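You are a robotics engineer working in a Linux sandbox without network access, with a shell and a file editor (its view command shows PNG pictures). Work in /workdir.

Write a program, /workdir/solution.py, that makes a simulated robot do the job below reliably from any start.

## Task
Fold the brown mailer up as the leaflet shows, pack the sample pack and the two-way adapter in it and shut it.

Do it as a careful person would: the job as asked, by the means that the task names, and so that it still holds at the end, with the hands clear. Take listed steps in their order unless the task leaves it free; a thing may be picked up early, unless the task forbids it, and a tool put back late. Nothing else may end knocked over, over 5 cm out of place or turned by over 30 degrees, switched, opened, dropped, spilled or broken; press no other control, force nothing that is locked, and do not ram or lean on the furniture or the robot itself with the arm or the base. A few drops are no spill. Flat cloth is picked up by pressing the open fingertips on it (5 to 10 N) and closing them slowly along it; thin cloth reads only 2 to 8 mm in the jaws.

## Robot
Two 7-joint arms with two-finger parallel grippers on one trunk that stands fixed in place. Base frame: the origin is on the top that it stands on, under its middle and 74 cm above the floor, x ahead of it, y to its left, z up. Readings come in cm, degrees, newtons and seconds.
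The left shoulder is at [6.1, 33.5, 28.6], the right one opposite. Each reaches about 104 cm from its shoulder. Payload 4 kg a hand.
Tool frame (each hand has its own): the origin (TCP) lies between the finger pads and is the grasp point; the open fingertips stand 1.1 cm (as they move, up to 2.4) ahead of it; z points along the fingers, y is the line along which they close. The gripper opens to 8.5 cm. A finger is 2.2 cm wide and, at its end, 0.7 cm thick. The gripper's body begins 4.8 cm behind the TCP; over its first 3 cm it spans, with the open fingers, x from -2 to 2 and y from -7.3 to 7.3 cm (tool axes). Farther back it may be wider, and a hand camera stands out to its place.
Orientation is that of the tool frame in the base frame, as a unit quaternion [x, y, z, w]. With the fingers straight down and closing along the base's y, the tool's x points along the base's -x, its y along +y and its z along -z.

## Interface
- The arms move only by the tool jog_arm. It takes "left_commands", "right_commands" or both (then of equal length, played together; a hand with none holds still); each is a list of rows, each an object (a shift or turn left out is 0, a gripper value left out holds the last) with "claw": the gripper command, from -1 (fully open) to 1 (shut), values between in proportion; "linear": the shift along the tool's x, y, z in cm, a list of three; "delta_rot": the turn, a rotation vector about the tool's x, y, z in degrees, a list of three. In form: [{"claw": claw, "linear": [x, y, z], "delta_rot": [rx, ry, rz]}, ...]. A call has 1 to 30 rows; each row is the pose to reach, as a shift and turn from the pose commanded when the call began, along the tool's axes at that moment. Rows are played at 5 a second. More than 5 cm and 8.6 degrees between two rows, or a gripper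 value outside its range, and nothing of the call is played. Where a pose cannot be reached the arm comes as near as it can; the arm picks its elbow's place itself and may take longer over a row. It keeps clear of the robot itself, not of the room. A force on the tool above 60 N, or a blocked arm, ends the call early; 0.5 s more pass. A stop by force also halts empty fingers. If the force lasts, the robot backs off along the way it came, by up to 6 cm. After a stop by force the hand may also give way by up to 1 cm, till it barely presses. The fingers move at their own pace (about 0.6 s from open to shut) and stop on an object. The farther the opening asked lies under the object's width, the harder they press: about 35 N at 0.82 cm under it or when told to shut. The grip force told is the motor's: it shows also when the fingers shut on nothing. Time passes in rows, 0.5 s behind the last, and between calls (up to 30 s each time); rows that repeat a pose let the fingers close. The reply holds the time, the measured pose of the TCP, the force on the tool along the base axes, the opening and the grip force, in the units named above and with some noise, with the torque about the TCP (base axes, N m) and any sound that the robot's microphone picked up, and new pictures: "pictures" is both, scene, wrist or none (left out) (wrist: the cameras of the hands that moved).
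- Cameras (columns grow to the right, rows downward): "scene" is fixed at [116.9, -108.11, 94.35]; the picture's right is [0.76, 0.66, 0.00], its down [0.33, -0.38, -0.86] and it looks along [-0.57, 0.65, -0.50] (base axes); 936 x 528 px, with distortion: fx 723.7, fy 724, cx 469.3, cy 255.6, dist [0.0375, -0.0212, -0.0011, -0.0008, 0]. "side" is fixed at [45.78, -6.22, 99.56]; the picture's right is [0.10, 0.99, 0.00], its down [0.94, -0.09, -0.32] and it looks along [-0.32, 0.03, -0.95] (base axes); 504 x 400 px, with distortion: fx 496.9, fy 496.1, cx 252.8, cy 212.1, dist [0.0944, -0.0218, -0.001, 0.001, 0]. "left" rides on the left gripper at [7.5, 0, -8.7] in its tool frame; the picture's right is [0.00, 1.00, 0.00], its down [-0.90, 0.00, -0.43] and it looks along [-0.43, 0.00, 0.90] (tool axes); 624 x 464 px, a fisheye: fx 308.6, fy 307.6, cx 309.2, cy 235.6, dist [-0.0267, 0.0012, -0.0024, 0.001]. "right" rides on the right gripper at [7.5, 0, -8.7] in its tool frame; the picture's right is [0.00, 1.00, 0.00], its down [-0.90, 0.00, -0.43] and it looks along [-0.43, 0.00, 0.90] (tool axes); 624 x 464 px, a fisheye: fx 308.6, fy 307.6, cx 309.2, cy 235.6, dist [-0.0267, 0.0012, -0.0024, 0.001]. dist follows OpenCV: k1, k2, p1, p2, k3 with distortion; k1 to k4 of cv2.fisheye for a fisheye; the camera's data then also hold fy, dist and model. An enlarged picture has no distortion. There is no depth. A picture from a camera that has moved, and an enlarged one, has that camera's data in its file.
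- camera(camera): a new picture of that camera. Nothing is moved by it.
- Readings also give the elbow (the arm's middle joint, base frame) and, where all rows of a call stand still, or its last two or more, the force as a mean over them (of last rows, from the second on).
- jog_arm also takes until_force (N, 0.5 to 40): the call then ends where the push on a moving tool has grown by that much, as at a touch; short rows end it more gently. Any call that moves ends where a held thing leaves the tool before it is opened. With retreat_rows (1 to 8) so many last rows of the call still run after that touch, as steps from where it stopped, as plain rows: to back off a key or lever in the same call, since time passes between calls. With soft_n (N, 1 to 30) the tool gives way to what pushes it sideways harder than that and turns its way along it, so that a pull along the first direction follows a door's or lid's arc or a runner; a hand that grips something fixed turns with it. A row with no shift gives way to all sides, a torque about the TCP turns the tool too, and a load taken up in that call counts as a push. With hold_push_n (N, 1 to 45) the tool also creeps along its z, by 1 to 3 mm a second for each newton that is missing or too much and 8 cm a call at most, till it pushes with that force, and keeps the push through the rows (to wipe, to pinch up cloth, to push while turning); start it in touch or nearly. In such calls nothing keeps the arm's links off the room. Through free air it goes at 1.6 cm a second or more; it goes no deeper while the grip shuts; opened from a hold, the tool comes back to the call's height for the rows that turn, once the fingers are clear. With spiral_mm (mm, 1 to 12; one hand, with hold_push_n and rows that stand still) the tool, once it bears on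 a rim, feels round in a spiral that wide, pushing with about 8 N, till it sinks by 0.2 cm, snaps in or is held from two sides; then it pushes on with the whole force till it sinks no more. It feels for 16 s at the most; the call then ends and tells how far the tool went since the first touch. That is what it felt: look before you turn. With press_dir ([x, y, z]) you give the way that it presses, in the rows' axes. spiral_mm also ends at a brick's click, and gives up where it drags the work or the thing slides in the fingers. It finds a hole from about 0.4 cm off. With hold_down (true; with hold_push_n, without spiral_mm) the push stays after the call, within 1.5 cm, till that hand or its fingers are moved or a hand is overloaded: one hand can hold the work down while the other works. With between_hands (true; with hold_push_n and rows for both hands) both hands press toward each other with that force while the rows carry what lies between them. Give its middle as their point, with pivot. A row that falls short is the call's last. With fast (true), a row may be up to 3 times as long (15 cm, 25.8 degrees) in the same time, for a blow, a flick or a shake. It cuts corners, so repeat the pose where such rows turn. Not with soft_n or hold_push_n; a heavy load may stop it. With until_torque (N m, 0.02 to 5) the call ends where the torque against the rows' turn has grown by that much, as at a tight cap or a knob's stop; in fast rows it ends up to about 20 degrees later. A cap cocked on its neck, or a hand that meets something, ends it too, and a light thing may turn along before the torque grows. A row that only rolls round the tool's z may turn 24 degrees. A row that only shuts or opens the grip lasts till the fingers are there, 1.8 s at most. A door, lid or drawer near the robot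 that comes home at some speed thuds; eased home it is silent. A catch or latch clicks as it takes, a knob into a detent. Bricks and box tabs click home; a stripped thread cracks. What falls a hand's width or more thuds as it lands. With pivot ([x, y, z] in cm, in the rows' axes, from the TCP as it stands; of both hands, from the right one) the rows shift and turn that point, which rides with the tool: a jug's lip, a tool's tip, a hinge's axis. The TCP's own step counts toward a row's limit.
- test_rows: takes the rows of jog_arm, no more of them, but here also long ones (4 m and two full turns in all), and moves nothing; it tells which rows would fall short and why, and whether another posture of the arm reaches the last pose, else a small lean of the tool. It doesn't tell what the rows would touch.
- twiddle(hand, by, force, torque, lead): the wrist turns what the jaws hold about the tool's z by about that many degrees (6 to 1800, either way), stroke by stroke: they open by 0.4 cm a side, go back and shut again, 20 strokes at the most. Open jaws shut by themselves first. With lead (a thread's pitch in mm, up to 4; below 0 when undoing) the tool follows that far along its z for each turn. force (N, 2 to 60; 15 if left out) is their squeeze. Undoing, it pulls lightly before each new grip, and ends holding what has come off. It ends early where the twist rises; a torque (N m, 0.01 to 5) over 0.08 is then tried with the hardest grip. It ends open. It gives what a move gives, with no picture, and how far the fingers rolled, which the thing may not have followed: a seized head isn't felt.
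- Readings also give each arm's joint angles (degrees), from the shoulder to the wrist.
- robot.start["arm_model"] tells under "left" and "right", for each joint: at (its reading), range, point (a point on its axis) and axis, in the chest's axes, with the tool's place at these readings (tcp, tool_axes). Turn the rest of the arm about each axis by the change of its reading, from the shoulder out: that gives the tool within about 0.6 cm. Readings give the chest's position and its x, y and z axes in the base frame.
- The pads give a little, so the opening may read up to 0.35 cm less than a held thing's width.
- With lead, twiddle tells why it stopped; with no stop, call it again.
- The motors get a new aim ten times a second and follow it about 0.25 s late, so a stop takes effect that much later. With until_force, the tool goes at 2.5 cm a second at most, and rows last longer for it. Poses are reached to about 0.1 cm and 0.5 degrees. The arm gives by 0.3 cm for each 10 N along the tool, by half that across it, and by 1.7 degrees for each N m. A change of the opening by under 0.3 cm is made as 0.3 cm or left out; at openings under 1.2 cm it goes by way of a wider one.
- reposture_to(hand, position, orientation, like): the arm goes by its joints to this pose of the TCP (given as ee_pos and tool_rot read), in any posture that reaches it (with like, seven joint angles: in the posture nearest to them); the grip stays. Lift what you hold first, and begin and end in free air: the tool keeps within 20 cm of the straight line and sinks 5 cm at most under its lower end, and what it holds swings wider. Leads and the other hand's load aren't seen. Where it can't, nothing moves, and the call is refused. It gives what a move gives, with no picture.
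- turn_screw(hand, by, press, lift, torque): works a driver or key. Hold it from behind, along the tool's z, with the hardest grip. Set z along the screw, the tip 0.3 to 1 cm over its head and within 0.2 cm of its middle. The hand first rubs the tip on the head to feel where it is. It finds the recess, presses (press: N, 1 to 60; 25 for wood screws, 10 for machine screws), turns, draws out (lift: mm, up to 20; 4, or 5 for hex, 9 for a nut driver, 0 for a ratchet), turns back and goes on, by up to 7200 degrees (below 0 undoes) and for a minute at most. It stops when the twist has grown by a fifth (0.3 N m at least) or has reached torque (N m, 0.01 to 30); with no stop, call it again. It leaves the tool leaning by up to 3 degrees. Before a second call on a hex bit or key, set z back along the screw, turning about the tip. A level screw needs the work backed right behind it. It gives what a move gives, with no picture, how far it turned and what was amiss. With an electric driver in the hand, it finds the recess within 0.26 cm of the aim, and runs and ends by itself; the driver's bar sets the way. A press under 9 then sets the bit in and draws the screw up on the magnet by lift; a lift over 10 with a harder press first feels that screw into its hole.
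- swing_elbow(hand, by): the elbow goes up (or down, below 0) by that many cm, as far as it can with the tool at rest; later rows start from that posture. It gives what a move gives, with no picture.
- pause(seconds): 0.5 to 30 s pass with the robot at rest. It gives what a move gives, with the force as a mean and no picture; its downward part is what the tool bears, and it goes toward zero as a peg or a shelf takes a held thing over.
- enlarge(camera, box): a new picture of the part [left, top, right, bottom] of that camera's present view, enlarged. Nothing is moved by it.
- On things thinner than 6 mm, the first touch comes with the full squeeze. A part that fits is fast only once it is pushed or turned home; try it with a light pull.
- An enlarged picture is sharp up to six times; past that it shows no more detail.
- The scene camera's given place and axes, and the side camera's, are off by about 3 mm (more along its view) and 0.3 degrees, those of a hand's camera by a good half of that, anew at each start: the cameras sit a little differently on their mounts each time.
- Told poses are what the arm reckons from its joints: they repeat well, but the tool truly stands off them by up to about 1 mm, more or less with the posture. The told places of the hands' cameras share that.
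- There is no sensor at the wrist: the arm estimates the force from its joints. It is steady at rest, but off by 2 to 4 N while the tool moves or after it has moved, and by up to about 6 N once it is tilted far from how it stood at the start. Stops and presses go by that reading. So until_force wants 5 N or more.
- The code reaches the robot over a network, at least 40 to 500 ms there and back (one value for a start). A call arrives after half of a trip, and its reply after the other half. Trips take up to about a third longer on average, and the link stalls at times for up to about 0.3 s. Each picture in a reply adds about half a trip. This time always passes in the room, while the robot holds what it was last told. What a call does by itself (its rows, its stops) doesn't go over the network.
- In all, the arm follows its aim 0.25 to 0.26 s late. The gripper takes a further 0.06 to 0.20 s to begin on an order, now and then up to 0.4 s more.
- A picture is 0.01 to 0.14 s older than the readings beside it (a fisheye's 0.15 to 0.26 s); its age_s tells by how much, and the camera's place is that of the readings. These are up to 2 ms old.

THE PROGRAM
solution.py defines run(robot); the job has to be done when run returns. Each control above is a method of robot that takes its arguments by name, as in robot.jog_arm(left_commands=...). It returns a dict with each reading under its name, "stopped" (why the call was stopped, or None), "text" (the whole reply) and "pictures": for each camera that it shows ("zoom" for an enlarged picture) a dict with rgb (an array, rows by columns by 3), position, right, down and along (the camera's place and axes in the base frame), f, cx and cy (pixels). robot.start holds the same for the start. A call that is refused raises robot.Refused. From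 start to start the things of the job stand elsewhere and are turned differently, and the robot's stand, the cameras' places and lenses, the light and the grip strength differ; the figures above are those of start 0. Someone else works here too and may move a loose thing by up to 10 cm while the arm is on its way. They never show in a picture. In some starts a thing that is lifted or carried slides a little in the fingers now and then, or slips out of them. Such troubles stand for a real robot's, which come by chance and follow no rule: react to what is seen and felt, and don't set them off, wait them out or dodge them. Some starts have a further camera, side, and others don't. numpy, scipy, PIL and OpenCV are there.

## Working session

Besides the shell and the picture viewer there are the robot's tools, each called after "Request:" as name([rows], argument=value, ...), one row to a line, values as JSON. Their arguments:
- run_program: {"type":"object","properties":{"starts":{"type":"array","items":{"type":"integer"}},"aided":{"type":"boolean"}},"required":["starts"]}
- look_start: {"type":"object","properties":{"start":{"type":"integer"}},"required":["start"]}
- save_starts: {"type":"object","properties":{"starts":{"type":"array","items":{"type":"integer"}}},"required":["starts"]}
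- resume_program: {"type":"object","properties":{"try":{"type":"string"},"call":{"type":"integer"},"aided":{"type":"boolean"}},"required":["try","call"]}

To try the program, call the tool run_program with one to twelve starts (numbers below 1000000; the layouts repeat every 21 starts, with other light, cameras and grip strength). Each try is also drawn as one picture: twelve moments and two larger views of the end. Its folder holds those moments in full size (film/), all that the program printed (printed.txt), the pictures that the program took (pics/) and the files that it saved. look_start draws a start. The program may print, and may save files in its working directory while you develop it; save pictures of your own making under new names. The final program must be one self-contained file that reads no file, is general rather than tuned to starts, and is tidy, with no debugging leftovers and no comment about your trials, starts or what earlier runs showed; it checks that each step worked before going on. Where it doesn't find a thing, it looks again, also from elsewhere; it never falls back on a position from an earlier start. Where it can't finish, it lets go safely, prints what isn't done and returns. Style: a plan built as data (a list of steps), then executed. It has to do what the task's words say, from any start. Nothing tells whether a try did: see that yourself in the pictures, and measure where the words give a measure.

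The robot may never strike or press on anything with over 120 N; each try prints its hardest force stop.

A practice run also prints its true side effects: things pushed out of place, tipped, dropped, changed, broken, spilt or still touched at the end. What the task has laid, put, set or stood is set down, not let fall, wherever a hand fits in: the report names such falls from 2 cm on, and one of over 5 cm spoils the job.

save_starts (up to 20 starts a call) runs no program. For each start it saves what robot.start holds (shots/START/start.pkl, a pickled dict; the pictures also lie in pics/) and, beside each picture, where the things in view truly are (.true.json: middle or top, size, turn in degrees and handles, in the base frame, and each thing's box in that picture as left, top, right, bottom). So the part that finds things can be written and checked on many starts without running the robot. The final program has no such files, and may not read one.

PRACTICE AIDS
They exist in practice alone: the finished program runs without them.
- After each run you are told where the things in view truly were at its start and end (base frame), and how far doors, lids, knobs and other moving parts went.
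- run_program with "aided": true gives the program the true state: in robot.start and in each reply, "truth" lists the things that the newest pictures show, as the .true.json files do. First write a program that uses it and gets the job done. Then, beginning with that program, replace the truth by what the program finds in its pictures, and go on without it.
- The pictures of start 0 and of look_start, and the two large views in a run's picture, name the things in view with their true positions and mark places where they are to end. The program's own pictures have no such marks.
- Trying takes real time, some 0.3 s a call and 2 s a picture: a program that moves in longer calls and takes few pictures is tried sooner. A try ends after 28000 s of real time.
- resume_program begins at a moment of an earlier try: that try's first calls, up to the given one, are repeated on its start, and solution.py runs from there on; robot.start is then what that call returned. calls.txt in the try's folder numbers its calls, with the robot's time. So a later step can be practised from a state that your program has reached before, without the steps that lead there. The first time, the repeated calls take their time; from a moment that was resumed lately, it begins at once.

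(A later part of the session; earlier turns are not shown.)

```bash
cd /workdir && cat src/b_vis.py; cat sm.py xb.py
```

```text
# ---------------------------------------------------------------- the things' shapes and colours

def ramp(value, low, high):
    return np.clip((value - low) / (high - low), 0, 1)


def tints(rgb):
    """Brightness, red over blue and green over both, the last two as shares of the whole."""
    red, green, blue = np.moveaxis(rgb, -1, 0)
    total = red + green + blue + 15
    return total / 3, (red - blue) / total, (green - (red + blue) / 2) / total


def is_card(rgb):
    light, warm, green = tints(rgb)
    return ramp(warm, .05, .10) * ramp(green, -.04, -.02) * ramp(green, .07, .05) * ramp(light, 30, 45)


def is_blue(rgb):
    light, warm, green = tints(rgb)
    return ramp(warm, -.10, -.18) * ramp(green, .07, .04) * ramp(light, 25, 40)


def is_white(rgb):
    light, warm, green = tints(rgb)
    return ramp(light, 105, 150) * ramp(abs(warm), .10, .07) * ramp(abs(green), .06, .04)


def is_table(rgb):
    light, warm, green = tints(rgb)
    return ramp(light, 150, 120) * ramp(abs(warm), .10, .07) * ramp(abs(green), .05, .03)


class Part:
    """A convex prism; with a parent, it turns up about a hinge that runs across `outward`."""

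    def __init__(self, outline, top=.3, bottom=0., parent=None, hinge=(0, 0), outward=(1, 0)):
        corners = cv2.convexHull(np.float32(outline))[:, 0].astype(float)
        sides = np.roll(corners, -1, 0) - corners
        normals = unit(sides[:, ::-1] * [1, -1])
        self.parent, self.corners = parent, corners
        self.hinge, self.axis = np.r_[hinge, .15], np.array([outward[1], -outward[0], 0])
        self.normals = np.r_[lifted(normals, 0), [[0, 0, 1], [0, 0, -1]]]
        self.offsets = np.r_[(normals * corners).sum(1), top, -bottom]
        lines = [(np.r_[a, z], np.r_[b, 0]) for a, b in zip(corners, sides) for z in (bottom, top)]
        lines += [(np.r_[a, bottom], np.array([0, 0, top - bottom])) for a in corners]
        rim = [(a + b * (k + .5) / n, unit(b)) for a, b in lines
               for n in [int(np.linalg.norm(b) / .7)] for k in range(n)]
        self.rim, self.tangents = map(np.array, zip(*rim))
        face = lifted(grid(*[np.arange(a + .6, b, 1.1) for a, b in zip(corners.min(0), corners.max(0))]), top)
        self.face = face[(face @ self.normals[:-2].T < self.offsets[:-2] - .35).all(1)]

    def hit(self, origin, rays, limit):
        speed, room = rays @ self.normals.T, self.offsets - self.normals @ origin
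        with np.errstate(divide="ignore", invalid="ignore"):
            reach = room / speed
        enter = np.where(speed < 0, reach, 0).max(1)
        leave = np.where(speed >= 0, reach, np.inf).min(1)
        return enter < np.minimum(leave, limit)


def mailer_parts():
    parts = {
        "floor": Part(rectangle(-9.33, 9.33, -5.9, 5.9)),
        "front": Part(rectangle(-9, 9, -12.2, -5.9), parent="floor", hinge=(0, -5.9), outward=(0, -1)),
        "back": Part(rectangle(-9, 9, 5.9, 12.2), parent="floor", hinge=(0, 5.9), outward=(0, 1)),
        "lid": Part(rectangle(-8.25, 8.25, 12.2, 23.63), parent="back", hinge=(0, 12.2), outward=(0, 1)),
        "tuck": Part(symmetric([(7.75, 23.63), (7.75, 27.35), (7.16, 28.76), (5.75, 29.35)]),
                     parent="lid", hinge=(0, 23.63), outward=(0, 1)),
    }
    ear = [(9, 6.2), (14.1, 6.2), (14.4, 6.5), (14.4, 10.4), (11.95, 11.75), (9, 12.03)]
    wing = [(8.25, 23.05), (13.6, 21.1), (13.6, 17.4), (12.05, 14.74), (10.67, 13.4), (9.28, 12.6), (8.25, 12.43)]
    for h in HANDS:
        for name, outline, parent, hinge in (
                ("front ear", [(x, -y) for x, y in ear], "front", 9),
                ("back ear", ear, "back", 9),
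                ("wing", wing, "lid", 8.25),
                ("outer", rectangle(9.33, 15.63, -6.1, 6.1), "floor", 9.33),
                ("ridge", rectangle(15.63, 16.3, -5.9, 5.9), ("outer", h), 15.63),
                ("inner", [(16.3, -5.63), (22.45, -5.35), (22.45, 5.35), (16.3, 5.63)], ("ridge", h), 16.3)):
            parts[name, h] = Part([(h * x, y) for x, y in outline],
                                  parent=parent, hinge=(h * hinge, 0), outward=(h, 0))
    return parts


class Thing:
    """A shape with a colour. Its state holds its place and the angle of each hinge."""

    def __init__(self, name, parts, colour):
        self.name, self.parts, self.colour = name, parts, colour
        self.state = dict.fromkeys(["x", "y", "z", "yaw", "pitch"] + [k for k in parts if parts[k].parent], 0.)

    def __getitem__(self, key):
        return self.state[key]

    def varied(self, changes):
        other = copy.copy(self)
        other.state = {**self.state, **changes}
        return other

    def at(self, x, y, yaw):
        return self.varied({"x": x, "y": y, "yaw": yaw})

    @property
    def centre(self):
        return np.array([self["x"], self["y"]])

    def frames(self):
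        rotation = turn([0, 0, self["yaw"]]) @ turn([0, self["pitch"], 0])
        frames = {None: rigid(rotation, [self["x"], self["y"], self["z"]])}
        for key, part in self.parts.items():
            swing = turn(part.axis * self.state.get(key, 0))
            frames[key] = frames[part.parent] @ rigid(swing, part.hinge - swing @ part.hinge)
        return frames

    def points(self, kind, keys=None):
        frames = self.frames()
        return np.concatenate([moved(frames[k], getattr(self.parts[k], kind)) for k in keys or self.parts])

    def tangents(self):
        frames = self.frames()
        return np.concatenate([p.tangents @ frames[k][:3, :3].T for k, p in self.parts.items()])

    def hit(self, origin, targets, limit=np.inf):
        """Whether the rays from the origin through the targets meet the thing; the targets are at 1."""
        frames, found = self.frames(), np.zeros(len(targets), bool)
        for key, part in self.parts.items():
            rotation, shift = frames[key][:3, :3], frames[key][:3, 3]
            found |= part.hit((origin - shift) @ rotation, (targets - origin) @ rotation, limit)
        return found

    def branch(self, key):
        """The part and all that hang on it."""
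        return [key] + [k for child, p in self.parts.items() if p.parent == key for k in self.branch(child)]


# ---------------------------------------------------------------- seeing

class View:
    """One picture with its camera, corrected by `mount`, and the balls that stand for the robot in it."""

    def __init__(self, name, picture, mount, balls):
        self.name, self.picture, self.balls = name, picture, balls
        self.rgb = picture["rgb"].astype(np.float32)
        self.screens = []
        self.place(mount)

    def past(self, screen):
        """The same view, blind to what a known thing hides."""
        other = copy.copy(self)
        other.screens = self.screens + [screen]
        return other

    def place(self, mount):
        axes = np.array([self.picture[k] for k in ("right", "down", "along")])
        self.origin = self.picture["position"] + mount[:3] @ axes
        self.axes = turn(mount[3:]).T @ axes

    def pixels(self, points):
        lens = self.picture
        x, y, z = np.moveaxis((points - self.origin) @ self.axes.T, -1, 0)
        k = lens.get("dist")
        if lens.get("model") == "fisheye":
            radius = np.hypot(x, y) + 1e-9
            angle = np.minimum(np.arctan2(radius, z), 1.5)
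            scale = angle * np.polyval([*k[3::-1], 1], angle ** 2) / radius
            a, b = x * scale, y * scale
        else:
            a, b = np.clip([x, y] / np.maximum(z, 1e-3), -1.2, 1.2)
            if k is not None:
                r2 = a * a + b * b
                scale = np.polyval([k[4], k[1], k[0], 1], r2)
                a, b = (a * scale + 2 * k[2] * a * b + k[3] * (r2 + 2 * a * a),
                        b * scale + 2 * k[3] * a * b + k[2] * (r2 + 2 * b * b))
        return lens["f"] * a + lens["cx"], lens.get("fy", lens["f"]) * b + lens["cy"]

    def colours(self, points):
        u, v = (np.float32(c).reshape(len(points), -1) for c in self.pixels(points))
        return cv2.remap(self.rgb, u, v, cv2.INTER_LINEAR).reshape(points.shape)

    def sees(self, points):
        """Whether the points are in the picture and not behind the robot."""
        u, v = self.pixels(points)
        rows, columns = self.rgb.shape[:2]
        seen = (u > 6) & (u < columns - 7) & (v > 6) & (v < rows - 7)
        if self.picture.get("model") == "fisheye":
            seen &= np.hypot(u - columns / 2, v - rows / 2) < .48 * columns
        rays, centres = points[seen] - self.origin, self.balls[:, :3] - self.origin
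        along = unit(rays) @ centres.T
        nearest = np.clip(along, 0, np.linalg.norm(rays, axis=1)[:, None])
        misses = (centres ** 2).sum(1) - 2 * nearest * along + nearest ** 2
        seen[seen] = (misses > self.balls[:, 3] ** 2).all(1)
        for screen in self.screens:
            seen[seen] = ~screen.hit(self.origin, points[seen], .98)
        return seen

    def outline(self, thing):
        """The visible points of the thing's silhouette: their indices, places and outward normals."""
        points = thing.points("rim")
        index = np.flatnonzero(self.sees(points))
        points = points[index]
        normals = unit(np.cross(points - self.origin, thing.tangents()[index]))
        normals[thing.hit(self.origin, points + .03 * normals)] *= -1
        keep = thing.hit(self.origin, points - .25 * normals)
        for distance in (.03, .35, .7):
            keep &= ~thing.hit(self.origin, points + distance * normals)
        return index[keep], points[keep], normals[keep]

    def edges(self, thing, reach):
        """For each silhouette point, how far out the picture shows the edge, and how surely."""
        index, points, normals = self.outline(thing)
        if len(index) < 4:
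            return index[:0], points[:0], normals[:0], np.zeros(0), np.zeros(0)
        pixel = np.linalg.norm(points - self.origin, axis=1) / self.picture["f"]
        count = int(min(reach / np.median(pixel), 40)) + 6
        offsets = np.arange(-count, count + 1) * pixel[:, None]
        colours = self.colours(points[:, None] + offsets[..., None] * normals[:, None])
        inside = cv2.blur(thing.colour(cv2.blur(colours, (3, 1))), (2, 1))
        gate = inside[:, 2:-5] * (1 - inside[:, 6:-1])
        slope = np.linalg.norm(colours[:, 2:] - colours[:, :-2], axis=-1)
        merit = gate * slope[:, 3:-2] / (1 + (offsets[:, 4:-3] / reach) ** 2)
        rows, best = np.arange(len(index)), merit.argmax(1)
        around = np.stack([slope[rows, best + 3 + k] for k in range(-2, 3)], 1) ** 2 + 1e-6
        offset = offsets[rows, best + 4] + pixel * (around @ np.arange(-2, 3)) / around.sum(1)
        return index, points, normals, offset, gate[rows, best] * ramp(slope[rows, best + 3], 5, 20)


def evidence(views, colour, points):
    """For each point: in how many views it has the colour, and in how many it plainly has not."""
    has, lacks = np.zeros((2, len(points)))
    for view in views:
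        seen = view.sees(points)
        if seen.any():
            match = colour(view.colours(points[seen]))
            has[seen] += match
            lacks[seen] += 1 - match
    return has, lacks


def search(thing, views, xs, ys, yaws, ring=False, keep=1):
    """The places, on a grid of 1 cm, where the thing's colour best fills its shape."""
    shape = thing.at(0, 0, 0)
    inner = shape.points("face")
    inner = inner[::1 + len(inner) // 400]
    outer = np.zeros((0, 3))
    if ring:
        outer = grid(np.arange(-30, 31), np.arange(-30, 35)).astype(float)
        gap = np.linalg.norm(outer[:, None] - shape.points("rim")[:, :2], axis=-1).min(1)
        outer = lifted(outer, inner[:, 2].min() * .7)
        outer = outer[(gap > 1.5) & (gap < 2.6) & ~shape.hit(np.array([0, 0, 1e4]), outer)]
    points, signs = np.r_[inner, outer], np.r_[np.ones(len(inner)), -np.ones(len(outer))]
    margin = int(np.linalg.norm(points[:, :2], axis=1).max()) + 2
    xs, ys = (np.arange(int(a) - margin, int(b) + margin + 1) for a, b in (xs, ys))
    levels, layers = np.round(points[:, 2] / 1.5), []
    for level in np.unique(levels):
        for sign in np.unique(signs[levels == level]):
            chosen = points[(levels == level) & (signs == sign)]
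            has, lacks = evidence(views, thing.colour, lifted(grid(xs, ys), chosen[:, 2].mean()))
            worth = has - 1.5 * lacks if sign > 0 else .3 * lacks - has
            layers.append((chosen[:, :2], np.float32(worth / (has + lacks + 1)).reshape(len(xs), len(ys))))
    scores = []
    for yaw in yaws:
        score = 0
        for chosen, worth in layers:
            kernel = np.zeros((2 * margin + 1,) * 2, np.float32)
            cells = np.round(chosen @ turn([0, 0, yaw])[:2, :2].T).astype(int) + margin
            np.add.at(kernel, tuple(cells.T), 1)
            score = score + cv2.matchTemplate(worth, kernel, cv2.TM_CCORR)
        scores.append(score)
    scores, found = np.array(scores), []
    for _ in range(keep):
        k, i, j = np.unravel_index(scores.argmax(), scores.shape)
        found.append(thing.at(xs[margin + i], ys[margin + j], yaws[k]))
        scores[:, max(i - 5, 0):i + 6, max(j - 5, 0):j + 6] = -np.inf
    return found


def fit(thing, views, doubts, mounts=None, reaches=(2, 1.2, .7, .4, .3)):
    """Pulls the thing's silhouette onto the edges in the pictures.

    `doubts` names the free entries of its state with how far each may be off. With `mounts`,
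    the cameras' corrections are found as well and written there.
    """
    keys, names = list(doubts), sorted({view.name for view in views})
    spreads = [doubts[k] for k in keys]
    for name in names:
        size = (1 if name in HAND_NAME.values() else 2) * (.17 if mounts else .04)
        spreads += [size] * 6
    prior = np.diag(np.array(spreads, float) ** -2)
    start, change = thing, np.zeros(len(spreads))
    for reach in reaches:
        rim = thing.points("rim")
        motion = np.stack([thing.varied({k: thing[k] + .01}).points("rim") - rim for k in keys], -1) / .01
        rows, targets, weights = [], [], []
        for view in views:
            index, points, normals, offset, sure = view.edges(thing, reach)
            row = np.zeros((len(index), len(spreads)))
            row[:, :len(keys)] = np.einsum("pi,pik->pk", normals, motion[index])
            first = len(keys) + 6 * names.index(view.name)
            row[:, first:first + 3] = -normals @ view.axes.T
            row[:, first + 3:first + 6] = -np.radians(np.cross(points - view.origin, normals) @ view.axes.T)
            pixel = np.linalg.norm(points - view.origin, axis=1) / view.picture["f"]
            rows.append(row), targets.append(offset), weights.append(sure / (.1 ** 2 + pixel ** 2))
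        rows, targets, weights = np.concatenate(rows), np.concatenate(targets), np.concatenate(weights)
        step = np.zeros(len(spreads))
        for scale in np.array([1, .5, .3, .3]) * reach:
            weighted = rows.T * weights / (1 + ((targets - rows @ step) / scale) ** 2) ** 2
            step = np.linalg.solve(weighted @ rows + prior, weighted @ targets - prior @ change)
        if not mounts:
            step[len(keys):] = 0
        change += step
        thing = start.varied({k: start[k] + change[i] for i, k in enumerate(keys)})
        if mounts:
            for i, name in enumerate(names):
                mounts[name] = mounts[name] + step[len(keys) + 6 * i:][:6]
            for view in views:
                view.place(mounts[view.name])
    return thing


def support(thing, views):
    """The share of the thing's visible silhouette that the pictures bear out."""
    found = [view.edges(thing, .4)[3:] for view in views]
    offset, sure = (np.concatenate(column) for column in zip(*found))
    return np.sum((sure > .4) & (abs(offset) < .3)) / (len(sure) + 8)


def credit(item, views):
    """How well a block stands out in the pictures: by its edges, its own colour and another one all round it."""
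    rim = item.points("rim")
    around = rim + 1.6 * lifted(unit(rim[:, :2] - item.centre), 0)
    around[:, 2] = item["z"]
    has, lacks = evidence(views, item.colour, item.points("face"))
    stray, bare = evidence([view.past(item) for view in views], item.colour, around)
    return (support(item, views) ** .5 * ramp(has.sum() / (has + lacks + .05).sum(), .4, .75)
            * ramp(stray.sum() / (stray + bare + .02).sum(), .3, .1) * ramp((bare > .5).mean(), .25, .65))


def likeliest(thing, views, choices, keys):
    """Of several variations of the thing's state, the one whose parts `keys` best explain the pictures."""
    options = [thing.varied(choice) for choice in choices]
    points = np.concatenate([option.points("face", keys) for option in options])
    points = points[::1 + len(points) // 2500]
    scores = np.zeros(len(options))
    for view in views:
        seen = points[view.sees(points)]
        if len(seen):
            match = 2 * thing.colour(view.colours(seen)) - 1
            scores += [match @ option.hit(view.origin, seen) for option in options]
    return options[np.flatnonzero(scores >= scores.max() - 2)[0]]


def chain(points, radius):
    """Balls (x, y, z, radius) that cover a line through the points."""
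    pieces = [np.linspace(a, b, 2 + int(np.linalg.norm(np.subtract(a, b)) / radius))
              for a, b in zip(points, points[1:])]
    return lifted(np.concatenate(pieces), radius)


def tool_frame(reading, hand):
    name = HAND_NAME[hand]
    return rigid(Rotation.from_quat(reading[name + "_tool_rot"]).as_matrix(), reading[name + "_ee_pos"])


def hand_balls(tool, opening, with_camera=True):
    balls = [chain(moved(tool, [(0, 0, -31), (0, 0, -16)]), 5.2)]
    for side in (1, -1):
        finger = [(0, side * (opening / 2 + .5), 1.2), (0, side * (opening / 2 + 1), -2), (0, side * 5.3, -6)]
        balls += [chain(moved(tool, finger), 1.7), chain(moved(tool, [(0, side * 2, -7), (0, side * 2, -13)]), 3.8)]
    if with_camera:
        balls.append(chain(moved(tool, [(7.5, -3.5, -10.5), (7.5, 3.5, -10.5), (-4, 0, -11)]), 2.8))
    return np.concatenate(balls)


def robot_balls(reading, camera):
    balls = [chain([(0, 0, 2), (0, 0, 10)], 5.5), chain([(0, 0, 10), (0, 0, 90)], 2.5)]
    for hand, name in HAND_NAME.items():
        tool = tool_frame(reading, hand)
        joints = [shoulder(hand) * [1, 1, 0], shoulder(hand), reading[name + "_elbow"], moved(tool, (0, 0, -31))]
        balls += [chain(joints, 5.6), hand_balls(tool, reading[name + "_width"], camera != name)]
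    return np.concatenate(balls)

import sys,glob,re
"""sm.py RUN.. : short summary; sm.py RUN s FROM [TO]: log of steps"""
a=sys.argv[1:]
def lines(n): n=n.split('.');f=glob.glob('runs/%03d_start%s'%(int(n[0]),n[1] if n[1:] else '*'))[0];return f,open(f+'/log.txt').read().split('\n')
clean=lambda l:re.sub(r' (fe|be|T|I|W|O)[LR][-+]\d+','',l).replace('<_angle','').replace('angle ','')
if len(a)>1 and a[1]=='s':
    st=-1
    for l in lines(a[0])[1]:
        if l.startswith('== '): st=int(l.split()[1])
        if int(a[2])<=st<=int(a[-1]) and l: print(clean(l)[:200])
else:
  if not a: a=[sorted(glob.glob('runs/*'))[-1][5:8]]
  a=[d[5:8]+'.'+d[14:] for n in a for d in sorted(glob.glob('runs/%03d_*'%int(n)))]
  for n in a:
    f,L=lines(n);out=[];st=0;worst=(0,'');smin=(1,'');A=[];roll=[]
    for l in L:
        w=l.split()
        if l.startswith('== '): st=w[1]
        elif l.startswith(('!!','*','FAILED','DONE')): out.append(f'  [{st}] '+l[:210])
        elif l.startswith('E '): A.append('E'+w[1])
        elif l.startswith('A '): A.append(f"{w[1]}{float(w[2]):.0f}"+(f"({w[4]})" if w[4]!='None' and abs(float(w[2])-float(w[4]))>2.5 else ''))
        elif l.startswith('L '):
            smin=min(smin,(float(w[4][1:]),w[1]))
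            if w[5]=='err': e=[float(x) for x in w[6].split(',')];worst=max(worst,(round((e[0]**2+e[1]**2)**.5,2),w[1]))
        elif l.startswith('I ') and 'None true' in l: A.append('lost:'+w[2]+w[1])
        if 'click' in l: A.append('CLICK'*l.count('click'))
    print(f[5:],'worst err',worst,'min support',smin);print('  '+' '.join(A).replace('CLICK','!'));print('\n'.join(out[:14]+out[14:][-2:]))
"""xb.py FILE RUN.START:STEP:CALL ... : experiment build; FILE defines experiment(job,key)"""
import os,sys,glob,pickle,numpy as np
a=sys.argv[2:];src=''.join(open(f).read() for f in sorted(glob.glob('src/[a-y]_*.py')))
def pl(v): return {k:pl(x) for k,x in v.items()} if isinstance(v,dict) else v.tolist() if isinstance(v,(np.ndarray,np.generic)) else v
R={}
for s in a:
    r,step,call=s.split(':');n=r.split('.');run=glob.glob('runs/%03d_start%s'%(int(n[0]),n[1]))[0]
    res=pl(pickle.load(open(run+'/state%02d.pkl'%int(step),'rb')))
    call=int(int(call) or res['n']);res['n']=call;res['key']=s
    t=float([l.split()[1] for l in open(run+'/calls.txt') if int(l.split()[0])==call][0]);R[t]=res;print('resume',run[5:],'call',call,'t',t)
src=src.replace('def run(robot)','def run_final(robot)')+open('src/z_dbg.py').read()+f'\nRESUMES={R!r}\nNOSIDE=True\n'+'''
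def side(job,hand,tag=''):
    s='right' if hand>0 else 'left';a=job.arms
    O,Tt,I=[_T[s+' '+p]['now'] for p in('outer wall','wall top','inner wall')]
    g=np.radians([O,O+Tt,O+Tt+I])
    log('S',tag,O,Tt,I,'tab %.2f %.2f'%(9.33+np.cos(g)@[6.3,.67,6.48],.15+np.sin(g)@[6.3,.67,6.48]),'z %.2f/%.2f'%(a.measured(hand)[2],a.aim[hand][2]),'F',a.force(hand).round(0),'w',a.width(hand),a.reading[HAND_NAME[hand]+'_grasp_force'],'click' in a.reading['text'])
def run(robot):
    job=_S['job']=Job(_Spy(robot))
    s=RESUMES[min(RESUMES,key=lambda t:abs(t-robot.start['clock']))]
    job.box.state=s['box'];job.folds=s['folds'];job.holds=s['holds'];job.edge=s['edge'];job.lead=s['lead'];job.eyes.mounts={k:np.array(v) for k,v in s['mounts'].items()};job.eyes.cameras=s['cameras'];job.found=s['found'];_S['n']=s['n']
    for k,v in s['items'].items(): job.items[k].state=v
    job.saved_aim={h:np.array(v) for h,v in s['aim'].items()}
    log('== 0 experiment',s['key'])
    try: experiment(job,s['key'])
    except Failed as e: log('FAILED',e)
    log('END',_changes())
'''+open(sys.argv[1]).read()
open('solution.py','w').write(src);compile(src,'solution.py','exec')
```

```bash
cd /workdir && python3 sm.py 46.123 s 0 15 | cut -c1-190
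```

```text
== 0 find the mailer #0 t0
. #5 t6 survey b@[13.9,12.7,0.2] 106/0 s@[9.3,-15.4,1.0] 31/0 t@[-0.8,46.9,1.0] -67/0
I 1 sample pack 9.2,-15.4,31 s0.87 true ([9.3, -15.4, 1.0], 31.0)
I 2 adapter -1.3,47.6,114 s0.66 true ([-0.8, 46.9, 1.0], -67.0)
E 27.8 err -0.07,0.05,-0.4 
== 1 lay the sample pack out of the way #19 t26
L 4 #23 is_amiss<make_room s0.83 err -0.07,0.03,-0.4 
I 5 sample pack 9.2,-15.4,31 s0.84 true ([9.3, -15.4, 1.0], 31.0)
G sample pack (-1, 31, 28, [20.0, -34.0, 9.0, 0.0]) 1s
I 6 sample pack 9.1,-15.5,31 s0.91 true ([9.3, -15.4, 1.0], 31.0)
I 7 sample pack 9.1,-15.5,31 s0.90 true ([9.3, -15.4, 1.0], 31.0)
. #38 t41 pick<carry_aside s@[9.5,-15.3,1.3] 31/0
. #39 t42 pick<carry_aside s@[9.4,-15.2,3.3] 31/0
. #40 t46 follow<carry_aside s@[20.2,-34.0,9.6] 0/0
. #46 t51 set_down<carry_aside s@[20.0,-33.9,3.6] 0/1
. #47 t53 set_down<carry_aside s@[20.0,-33.9,1.1] 0/1
L 8 #55 is_amiss<make_room s0.83 err -0.09,0.07,-0.4 
I 9 sample pack None true ([20.1, -33.9, 1.0], 0.0)
I 10 sample pack None true ([20.1, -33.9, 1.0], 0.0)
I 11 sample pack 20.0,-33.9,0 s0.83 true ([20.1, -33.9, 1.0], 0.0)
== 2 lay the adapter out of the way #66 t76
L 12 #70 is_amiss<make_room s0.84 err -0.08,0.05,-0.4 
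I 13 adapter -1.4,47.8,113 s0.56 true ([-0.8, 46.9, 1.0], -67.0)
== 3 fold the front wall up #74 t76
L 14 #78 raise_front s0.84 err -0.07,0.05,-0.4 
L 15 #83 press_floor<hold_floor s0.86 err -0.11,0.01,-0.4 
L 16 #89 press_floor<hold_floor s0.87 err -0.05,0.05,-0.3 
. #92 t98 lift_flap<raise_front LF(4,3,6)w0.0 
. #93 t99 lift_flap<raise_front LF(6,4,3)w0.0 
. #94 t100 lift_flap<raise_front LF(10,7,5)w0.0 
. #95 t104 lift_flap<raise_front LF(10,7,5)w0.0 fw=48
. #96 t106 lift_flap<raise_front fw=21
. #97 t110 crease_flap<raise_front LF(5,3,15)w0.0 fw=143 feL=-15 feR=-15
. #99 t116 crease_flap<raise_front fw=84 feL=-10 feR=-10
L 17 #104 s0.84 err -0.01,0.09,-0.3 
A fw 85.7 true 83.8
== 4 slide the mailer out to the work place #106 t126
L 18 #110 carry_blank s0.82 err -0.09,0.09,-0.3 
L 19 #116 carry_blank s0.84 err -0.06,0.01,-0.4 
. #119 t138 carry_blank fw=85 b@[25.9,16.0,0.2] 96/0
. #120 t141 let_go<carry_blank fw=84
L 20 #126 carry_blank s0.84 err -0.09,0.04,-0.2 
== 5 lay the sample pack within reach #126 t144
L 21 #130 is_amiss<make_room s0.85 err -0.10,0.04,-0.2 
I 22 sample pack None true ([20.1, -33.9, 1.0], 0.0)
I 23 sample pack None true ([20.1, -33.9, 1.0], 0.0)
I 24 sample pack 20.0,-33.8,-0 s0.84 true ([20.1, -33.9, 1.0], 0.0)
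== 6 lay the adapter within reach #141 t162
L 25 #145 is_amiss<make_room s0.84 err -0.11,0.02,-0.2 
I 26 adapter -1.4,47.7,113 s0.61 true ([-0.8, 46.9, 1.0], -67.0)
G adapter (1, 113, 28, [16.0, 48.0, 9.0, 0.0]) 1s
I 27 adapter -1.2,47.9,113 s0.58 true ([-0.8, 46.9, 1.0], -67.0)
I 28 adapter -1.2,48.0,115 s0.58 true ([-0.8, 46.9, 1.0], -67.0)
. #160 t177 pick<carry_aside t@[-0.8,47.1,1.1] -67/0
. #161 t178 pick<carry_aside t@[-0.8,47.1,3.2] -67/0
. #162 t183 follow<carry_aside t@[11.4,47.6,9.2] -161/8
. #163 t184 follow<carry_aside t@[14.8,48.0,9.3] 178/0
. #168 t187 set_down<carry_aside t@[15.1,48.1,9.3] 178/0
. #169 t190 set_down<carry_aside t@[15.1,48.1,3.7] 178/0
. #170 t192 set_down<carry_aside t@[15.2,48.1,1.2] 178/0
. #171 t193 set_down<carry_aside t@[15.2,48.1,1.0] 180/0
L 29 #178 is_amiss<make_room s0.84 err -0.10,0.03,-0.2 
I 30 adapter 16.0,48.1,-3 s0.82 true ([15.2, 48.1, 1.0], 180.0)
== 7 fold the first front ear in #182 t200
L 31 #187 press_floor<hold_floor s0.89 err -0.10,0.05,-0.2 
L 32 #193 press_floor<hold_floor s0.90 err -0.06,0.06,-0.1 
. #195 t222 fold_front_ear fw=80 feL=145
. #197 t229 fold_front_ear fw=77 feL=82
L 33 #202 s0.94 err -0.12,0.08,-0.0
A feL 85.4 true 82.1
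== 8 fold the first back ear in #202 t231
L 34 #206 hold_floor<fold_back_ear s0.94 err -0.12,0.07,0.0
. #208 t240 lift_flap<fold_back_ear LF(2,2,7)w0.0 
. #209 t242 lift_flap<fold_back_ear LF(-0,7,8)w0.0 
. #210 t243 lift_flap<fold_back_ear LF(-1,12,9)w0.0 
. #211 t247 lift_flap<fold_back_ear LF(0,9,6)w0.0 beL=47 b@[25.9,16.2,0.2] 96/0
. #212 t248 lift_flap<fold_back_ear beL=20
. #213 t252 crease_flap<fold_back_ear beL=146
. #215 t259 crease_flap<fold_back_ear beL=84
L 35 #220 s0.93 err -0.07,0.07,0.1
A beL 86.9 true 84.3
== 9 fold the second front ear in #220 t262
L 36 #227 press_floor<hold_floor s0.91 err -0.08,0.03,0.1
L 37 #233 press_floor<hold_floor s0.88 err -0.06,0.08,0.1
. #235 t287 fold_front_ear feR=144
. #237 t294 fold_front_ear feR=83
L 38 #242 s0.91 err -0.08,0.06,0.0
A feR 83.0 true 82.9
== 10 fold the second back ear in #242 t296
L 39 #246 hold_floor<fold_back_ear s0.91 err -0.08,0.05,0.0
. #248 t305 lift_flap<fold_back_ear RF(0,-3,7)w0.0 
. #249 t306 lift_flap<fold_back_ear RF(1,-8,6)w0.0 
. #250 t310 lift_flap<fold_back_ear RF(3,-8,2)w0.0 beR=47
. #251 t312 lift_flap<fold_back_ear beR=20
. #252 t316 crease_flap<fold_back_ear beR=146
. #254 t323 crease_flap<fold_back_ear beR=85
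L 40 #259 s0.90 err -0.08,0.05,-0.1
A beR 84.0 true 84.8
== 11 set the front wall upright #259 t326
L 41 #263 hold_floor<true_front s0.89 err -0.09,0.06,-0.1
L 42 #267 s0.89 err -0.08,0.06,-0.1
A fw 77.2 true 76.4
. #269 t337 true_front RF(10,0,-2)w0.0 fw=84
L 43 #275 s0.90 err -0.07,0.03,0.4
A fw 82.9 true 82.4
. #277 t349 true_front fw=91 feL=80
. #278 t350 true_front fw=86
L 44 #283 s0.89 err -0.12,0.12,-0.0
A fw 85.5 true 85.1
. #285 t361 true_front RF(7,-2,-2)w0.0 fw=92
. #286 t362 true_front fw=84
L 45 #291 s0.90 err -0.11,0.12,-0.1
A fw 84.9 true 84.3
== 12 fold the back wall up #291 t365
L 46 #295 hold_floor<raise_back s0.90 err -0.12,0.13,-0.1
L 47 #299 s0.90 err -0.12,0.13,-0.1
A bw 0.1 true -0.0
. #302 t378 pinch<take_back_ear RF(2,-5,-1)w0.3 beR=90
. #303 t381 swing_back_wall<raise_back RF(1,-6,3)w0.3 bw=52
L 48 #307 s0.95 err -0.10,0.10,0.0
A bw 52.0 true 51.6
. #309 t387 clear<raise_back b@[25.7,16.2,0.2] 95/0
L 49 #313 s0.94 err -0.12,-0.02,0.0
A bw 52.1 true 51.6
. #316 t396 pinch<take_back_ear beL=90
. #317 t398 let_go<raise_back beR=85
L 50 #323 press_floor<raise_back s0.94 err -0.07,0.06,-0.1
L 51 #329 press_floor<raise_back s0.95 err -0.19,0.08,-0.1
. #330 t410 swing_back_wall<raise_back LF(-2,4,19)w0.3 bw=85 b@[25.7,16.3,0.2] 95/3
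L 52 #334 s0.88 err -0.01,0.14,-0.4 bw+3
A bw 88.1 true 85.4
== 13 bring the mailer before the robot #336 t416
. #338 t421 slide_held<centre_box LF(1,6,5)w0.3 fw=89 bw=88 feL=124 beL=123 b@[29.2,4.5,0.1] 123/1
L 53 #343 slide_held<centre_box s0.89 err -0.07,0.02,0.5
== 14 roll the first side wall in #343 t422
L 54 #351 side_state<roll_side s0.90 err -0.08,0.06,-0.4
. #353 t435 raise_side<roll_side feL=127 OL=6 b@[29.1,4.5,1.1] 123/6
. #354 t436 raise_side<roll_side RF(2,-5,2)w0.0 
. #355 t437 raise_side<roll_side LF(-1,3,6)w0.3 OL=1 OR=14 TR=8 IR=7 b@[29.2,4.5,0.2] 124/0
. #356 t439 press<raise_side feL=129
. #357 t443 raise_side<roll_side feR=89 beR=89 OR=88 TR=4 IR=4
* #358 t448 bend_over<roll_side RF(2,-6,2)w0.0 OR=90 TR=50 IR=11 right hand out of reach, approached as far as the arm can: row 11 (row 11: the arm would meet the other arm; short by 0.5 cm 
* #359 t449 bend_over<roll_side RF(2,-6,2)w0.0  right hand out of reach, approached as far as the arm can: row 1 (row 1: the arm would meet the other arm; short by 1.0 cm and 2.0 degrees)
!! Trouble with 'roll the first side wall in': an arm fell short.
. #360 t454 retire<back_off TR=24 IR=1
L 55 #368 side_state<roll_side s0.89 err -0.24,0.12,-0.2
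. #369 t462 raise_side<roll_side OR=49
. #370 t467 raise_side<roll_side RF(3,-4,2)w0.0 OR=80 TR=29
* #371 t470 bend_over<roll_side OR=90 TR=50 IR=10 right hand out of reach, approached as far as the arm can: row 11 (row 11: the arm would meet the other arm; short by 0.7 cm and 1.0 degrees
* #372 t471 bend_over<roll_side  right hand out of reach, approached as far as the arm can: row 1 (row 1: the arm would meet the other arm; short by 1.2 cm and 2.0 degrees)
!! Trouble with 'roll the first side wall in': an arm fell short.
* #373 t472 retire<back_off TR=40 IR=6 right hand out of reach, approached as far as the arm can: row 2 (row 2: the arm would meet the other arm; short by 1.8 cm and 0.0 degrees)
* #374 t474 retire<back_off TR=50 IR=10 right hand out of reach, approached as far as the arm can: row 1 (row 1: the arm would meet the other arm; short by 3.0 cm and 0.0 degrees)
!! The right hand could not back off: an arm fell short.
L 56 #382 side_state<roll_side s0.86 err -0.10,0.06,-0.4
* #383 t479 pinch_wall<roll_side OR=88 TR=36 IR=4 right hand out of reach, approached as far as the arm can: row 1 (row 1: the arm would meet the other arm; short by 1.1 cm and 2.0 degrees)
* #384 t480 pinch_wall<roll_side  right hand out of reach, approached as far as the arm can: row 1 (row 1: the arm would meet the other arm; short by 2.6 cm and 2.0 degrees)
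!! Trouble with 'roll the first side wall in': an arm fell short.
. #385 t485 retire<back_off TR=27 IR=1
L 57 #393 side_state<roll_side s0.90 err -0.12,0.11,-0.4
* #394 t493 gather_side<roll_side RF(3,-4,4)w8.2 rightelbow(43,-51,19) feR=86 beR=86 OR=50
. #395 t497 gather_side<roll_side feL=133 feR=89 beR=89 OR=87 TR=34 IR=3 b@[29.0,4.7,0.1] 124/0
. #396 t498 squeeze_side<roll_side  LEFT
* #397 t499 squeeze_side<roll_side OR=85 TR=37 IR=5 right hand out of reach, approached as far as the arm can: row 1 (row 1: the arm would meet the other arm; short by 0.4 cm and 4.0 degrees
* #398 t500 squeeze_side<roll_side RF(3,-3,4)w5.4 TR=35 right hand out of reach, approached as far as the arm can: row 1 (row 1: the arm would meet the other arm; short by 0.6 cm and 6.0 deg
* #399 t502 squeeze_side<roll_side RF(3,-4,6)w5.3 OR=88 TR=32 right hand out of reach, approached as far as the arm can: row 1 (row 1: the arm would meet the other arm; short by 0.9 cm and 7
!! Trouble with 'roll the first side wall in': an arm fell short.
. #400 t503 let_go<back_off OR=82 TR=46 IR=8
. #401 t504 let_go<back_off beR=88 OR=65 TR=29 IR=1
. #402 t509 retire<back_off feL=135 TR=23 IR=-1
. #403 t511 let_go<back_off fw=92 bw=46 feL=130 beL=109 beR=85 b@[28.7,4.9,0.1] 119/7
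. #404 t513 let_go<back_off fw=84 bw=44 feL=82 beL=88 b@[31.1,3.4,-1.1] 112/23
* #405 t518 retire<back_off b@[29.4,9.0,-69.9] 169/42 heard: thud, thud
FAILED roll the first side wall in
END 
```

```bash
cd /workdir; ls runs/046_start123 runs/046_start123/film
```

```text
runs/046_start123:
calls.txt
film
film.png
log.txt
look001.pkl
look002.pkl
look003.pkl
look004.pkl
look005.pkl
look006.pkl
look007.pkl
look008.pkl
look009.pkl
look010.pkl
look011.pkl
look012.pkl
look013.pkl
look014.pkl
look015.pkl
look016.pkl
look017.pkl
look018.pkl
look019.pkl
look020.pkl
look021.pkl
look022.pkl
look023.pkl
look024.pkl
look025.pkl
look026.pkl
look027.pkl
look028.pkl
look029.pkl
look030.pkl
look031.pkl
look032.pkl
look033.pkl
look034.pkl
look035.pkl
look036.pkl
look037.pkl
look038.pkl
look039.pkl
look040.pkl
look041.pkl
look042.pkl
look043.pkl
look044.pkl
look045.pkl
look046.pkl
look047.pkl
look048.pkl
look049.pkl
look050.pkl
look051.pkl
look052.pkl
look053.pkl
look054.pkl
look055.pkl
look056.pkl
look057.pkl
pics
printed.txt
solution.py
state00.pkl
state01.pkl
state02.pkl
state03.pkl
state04.pkl
state05.pkl
state06.pkl
state07.pkl
state08.pkl
state09.pkl
state10.pkl
state11.pkl
state12.pkl
state13.pkl
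state14.pkl

runs/046_start123/film:
00_0s.png
01_42s.png
02_114s.png
03_171s.png
04_231s.png
05_297s.png
06_343s.png
07_407s.png
08_426s.png
09_455s.png
10_486s.png
11_519s.png
```

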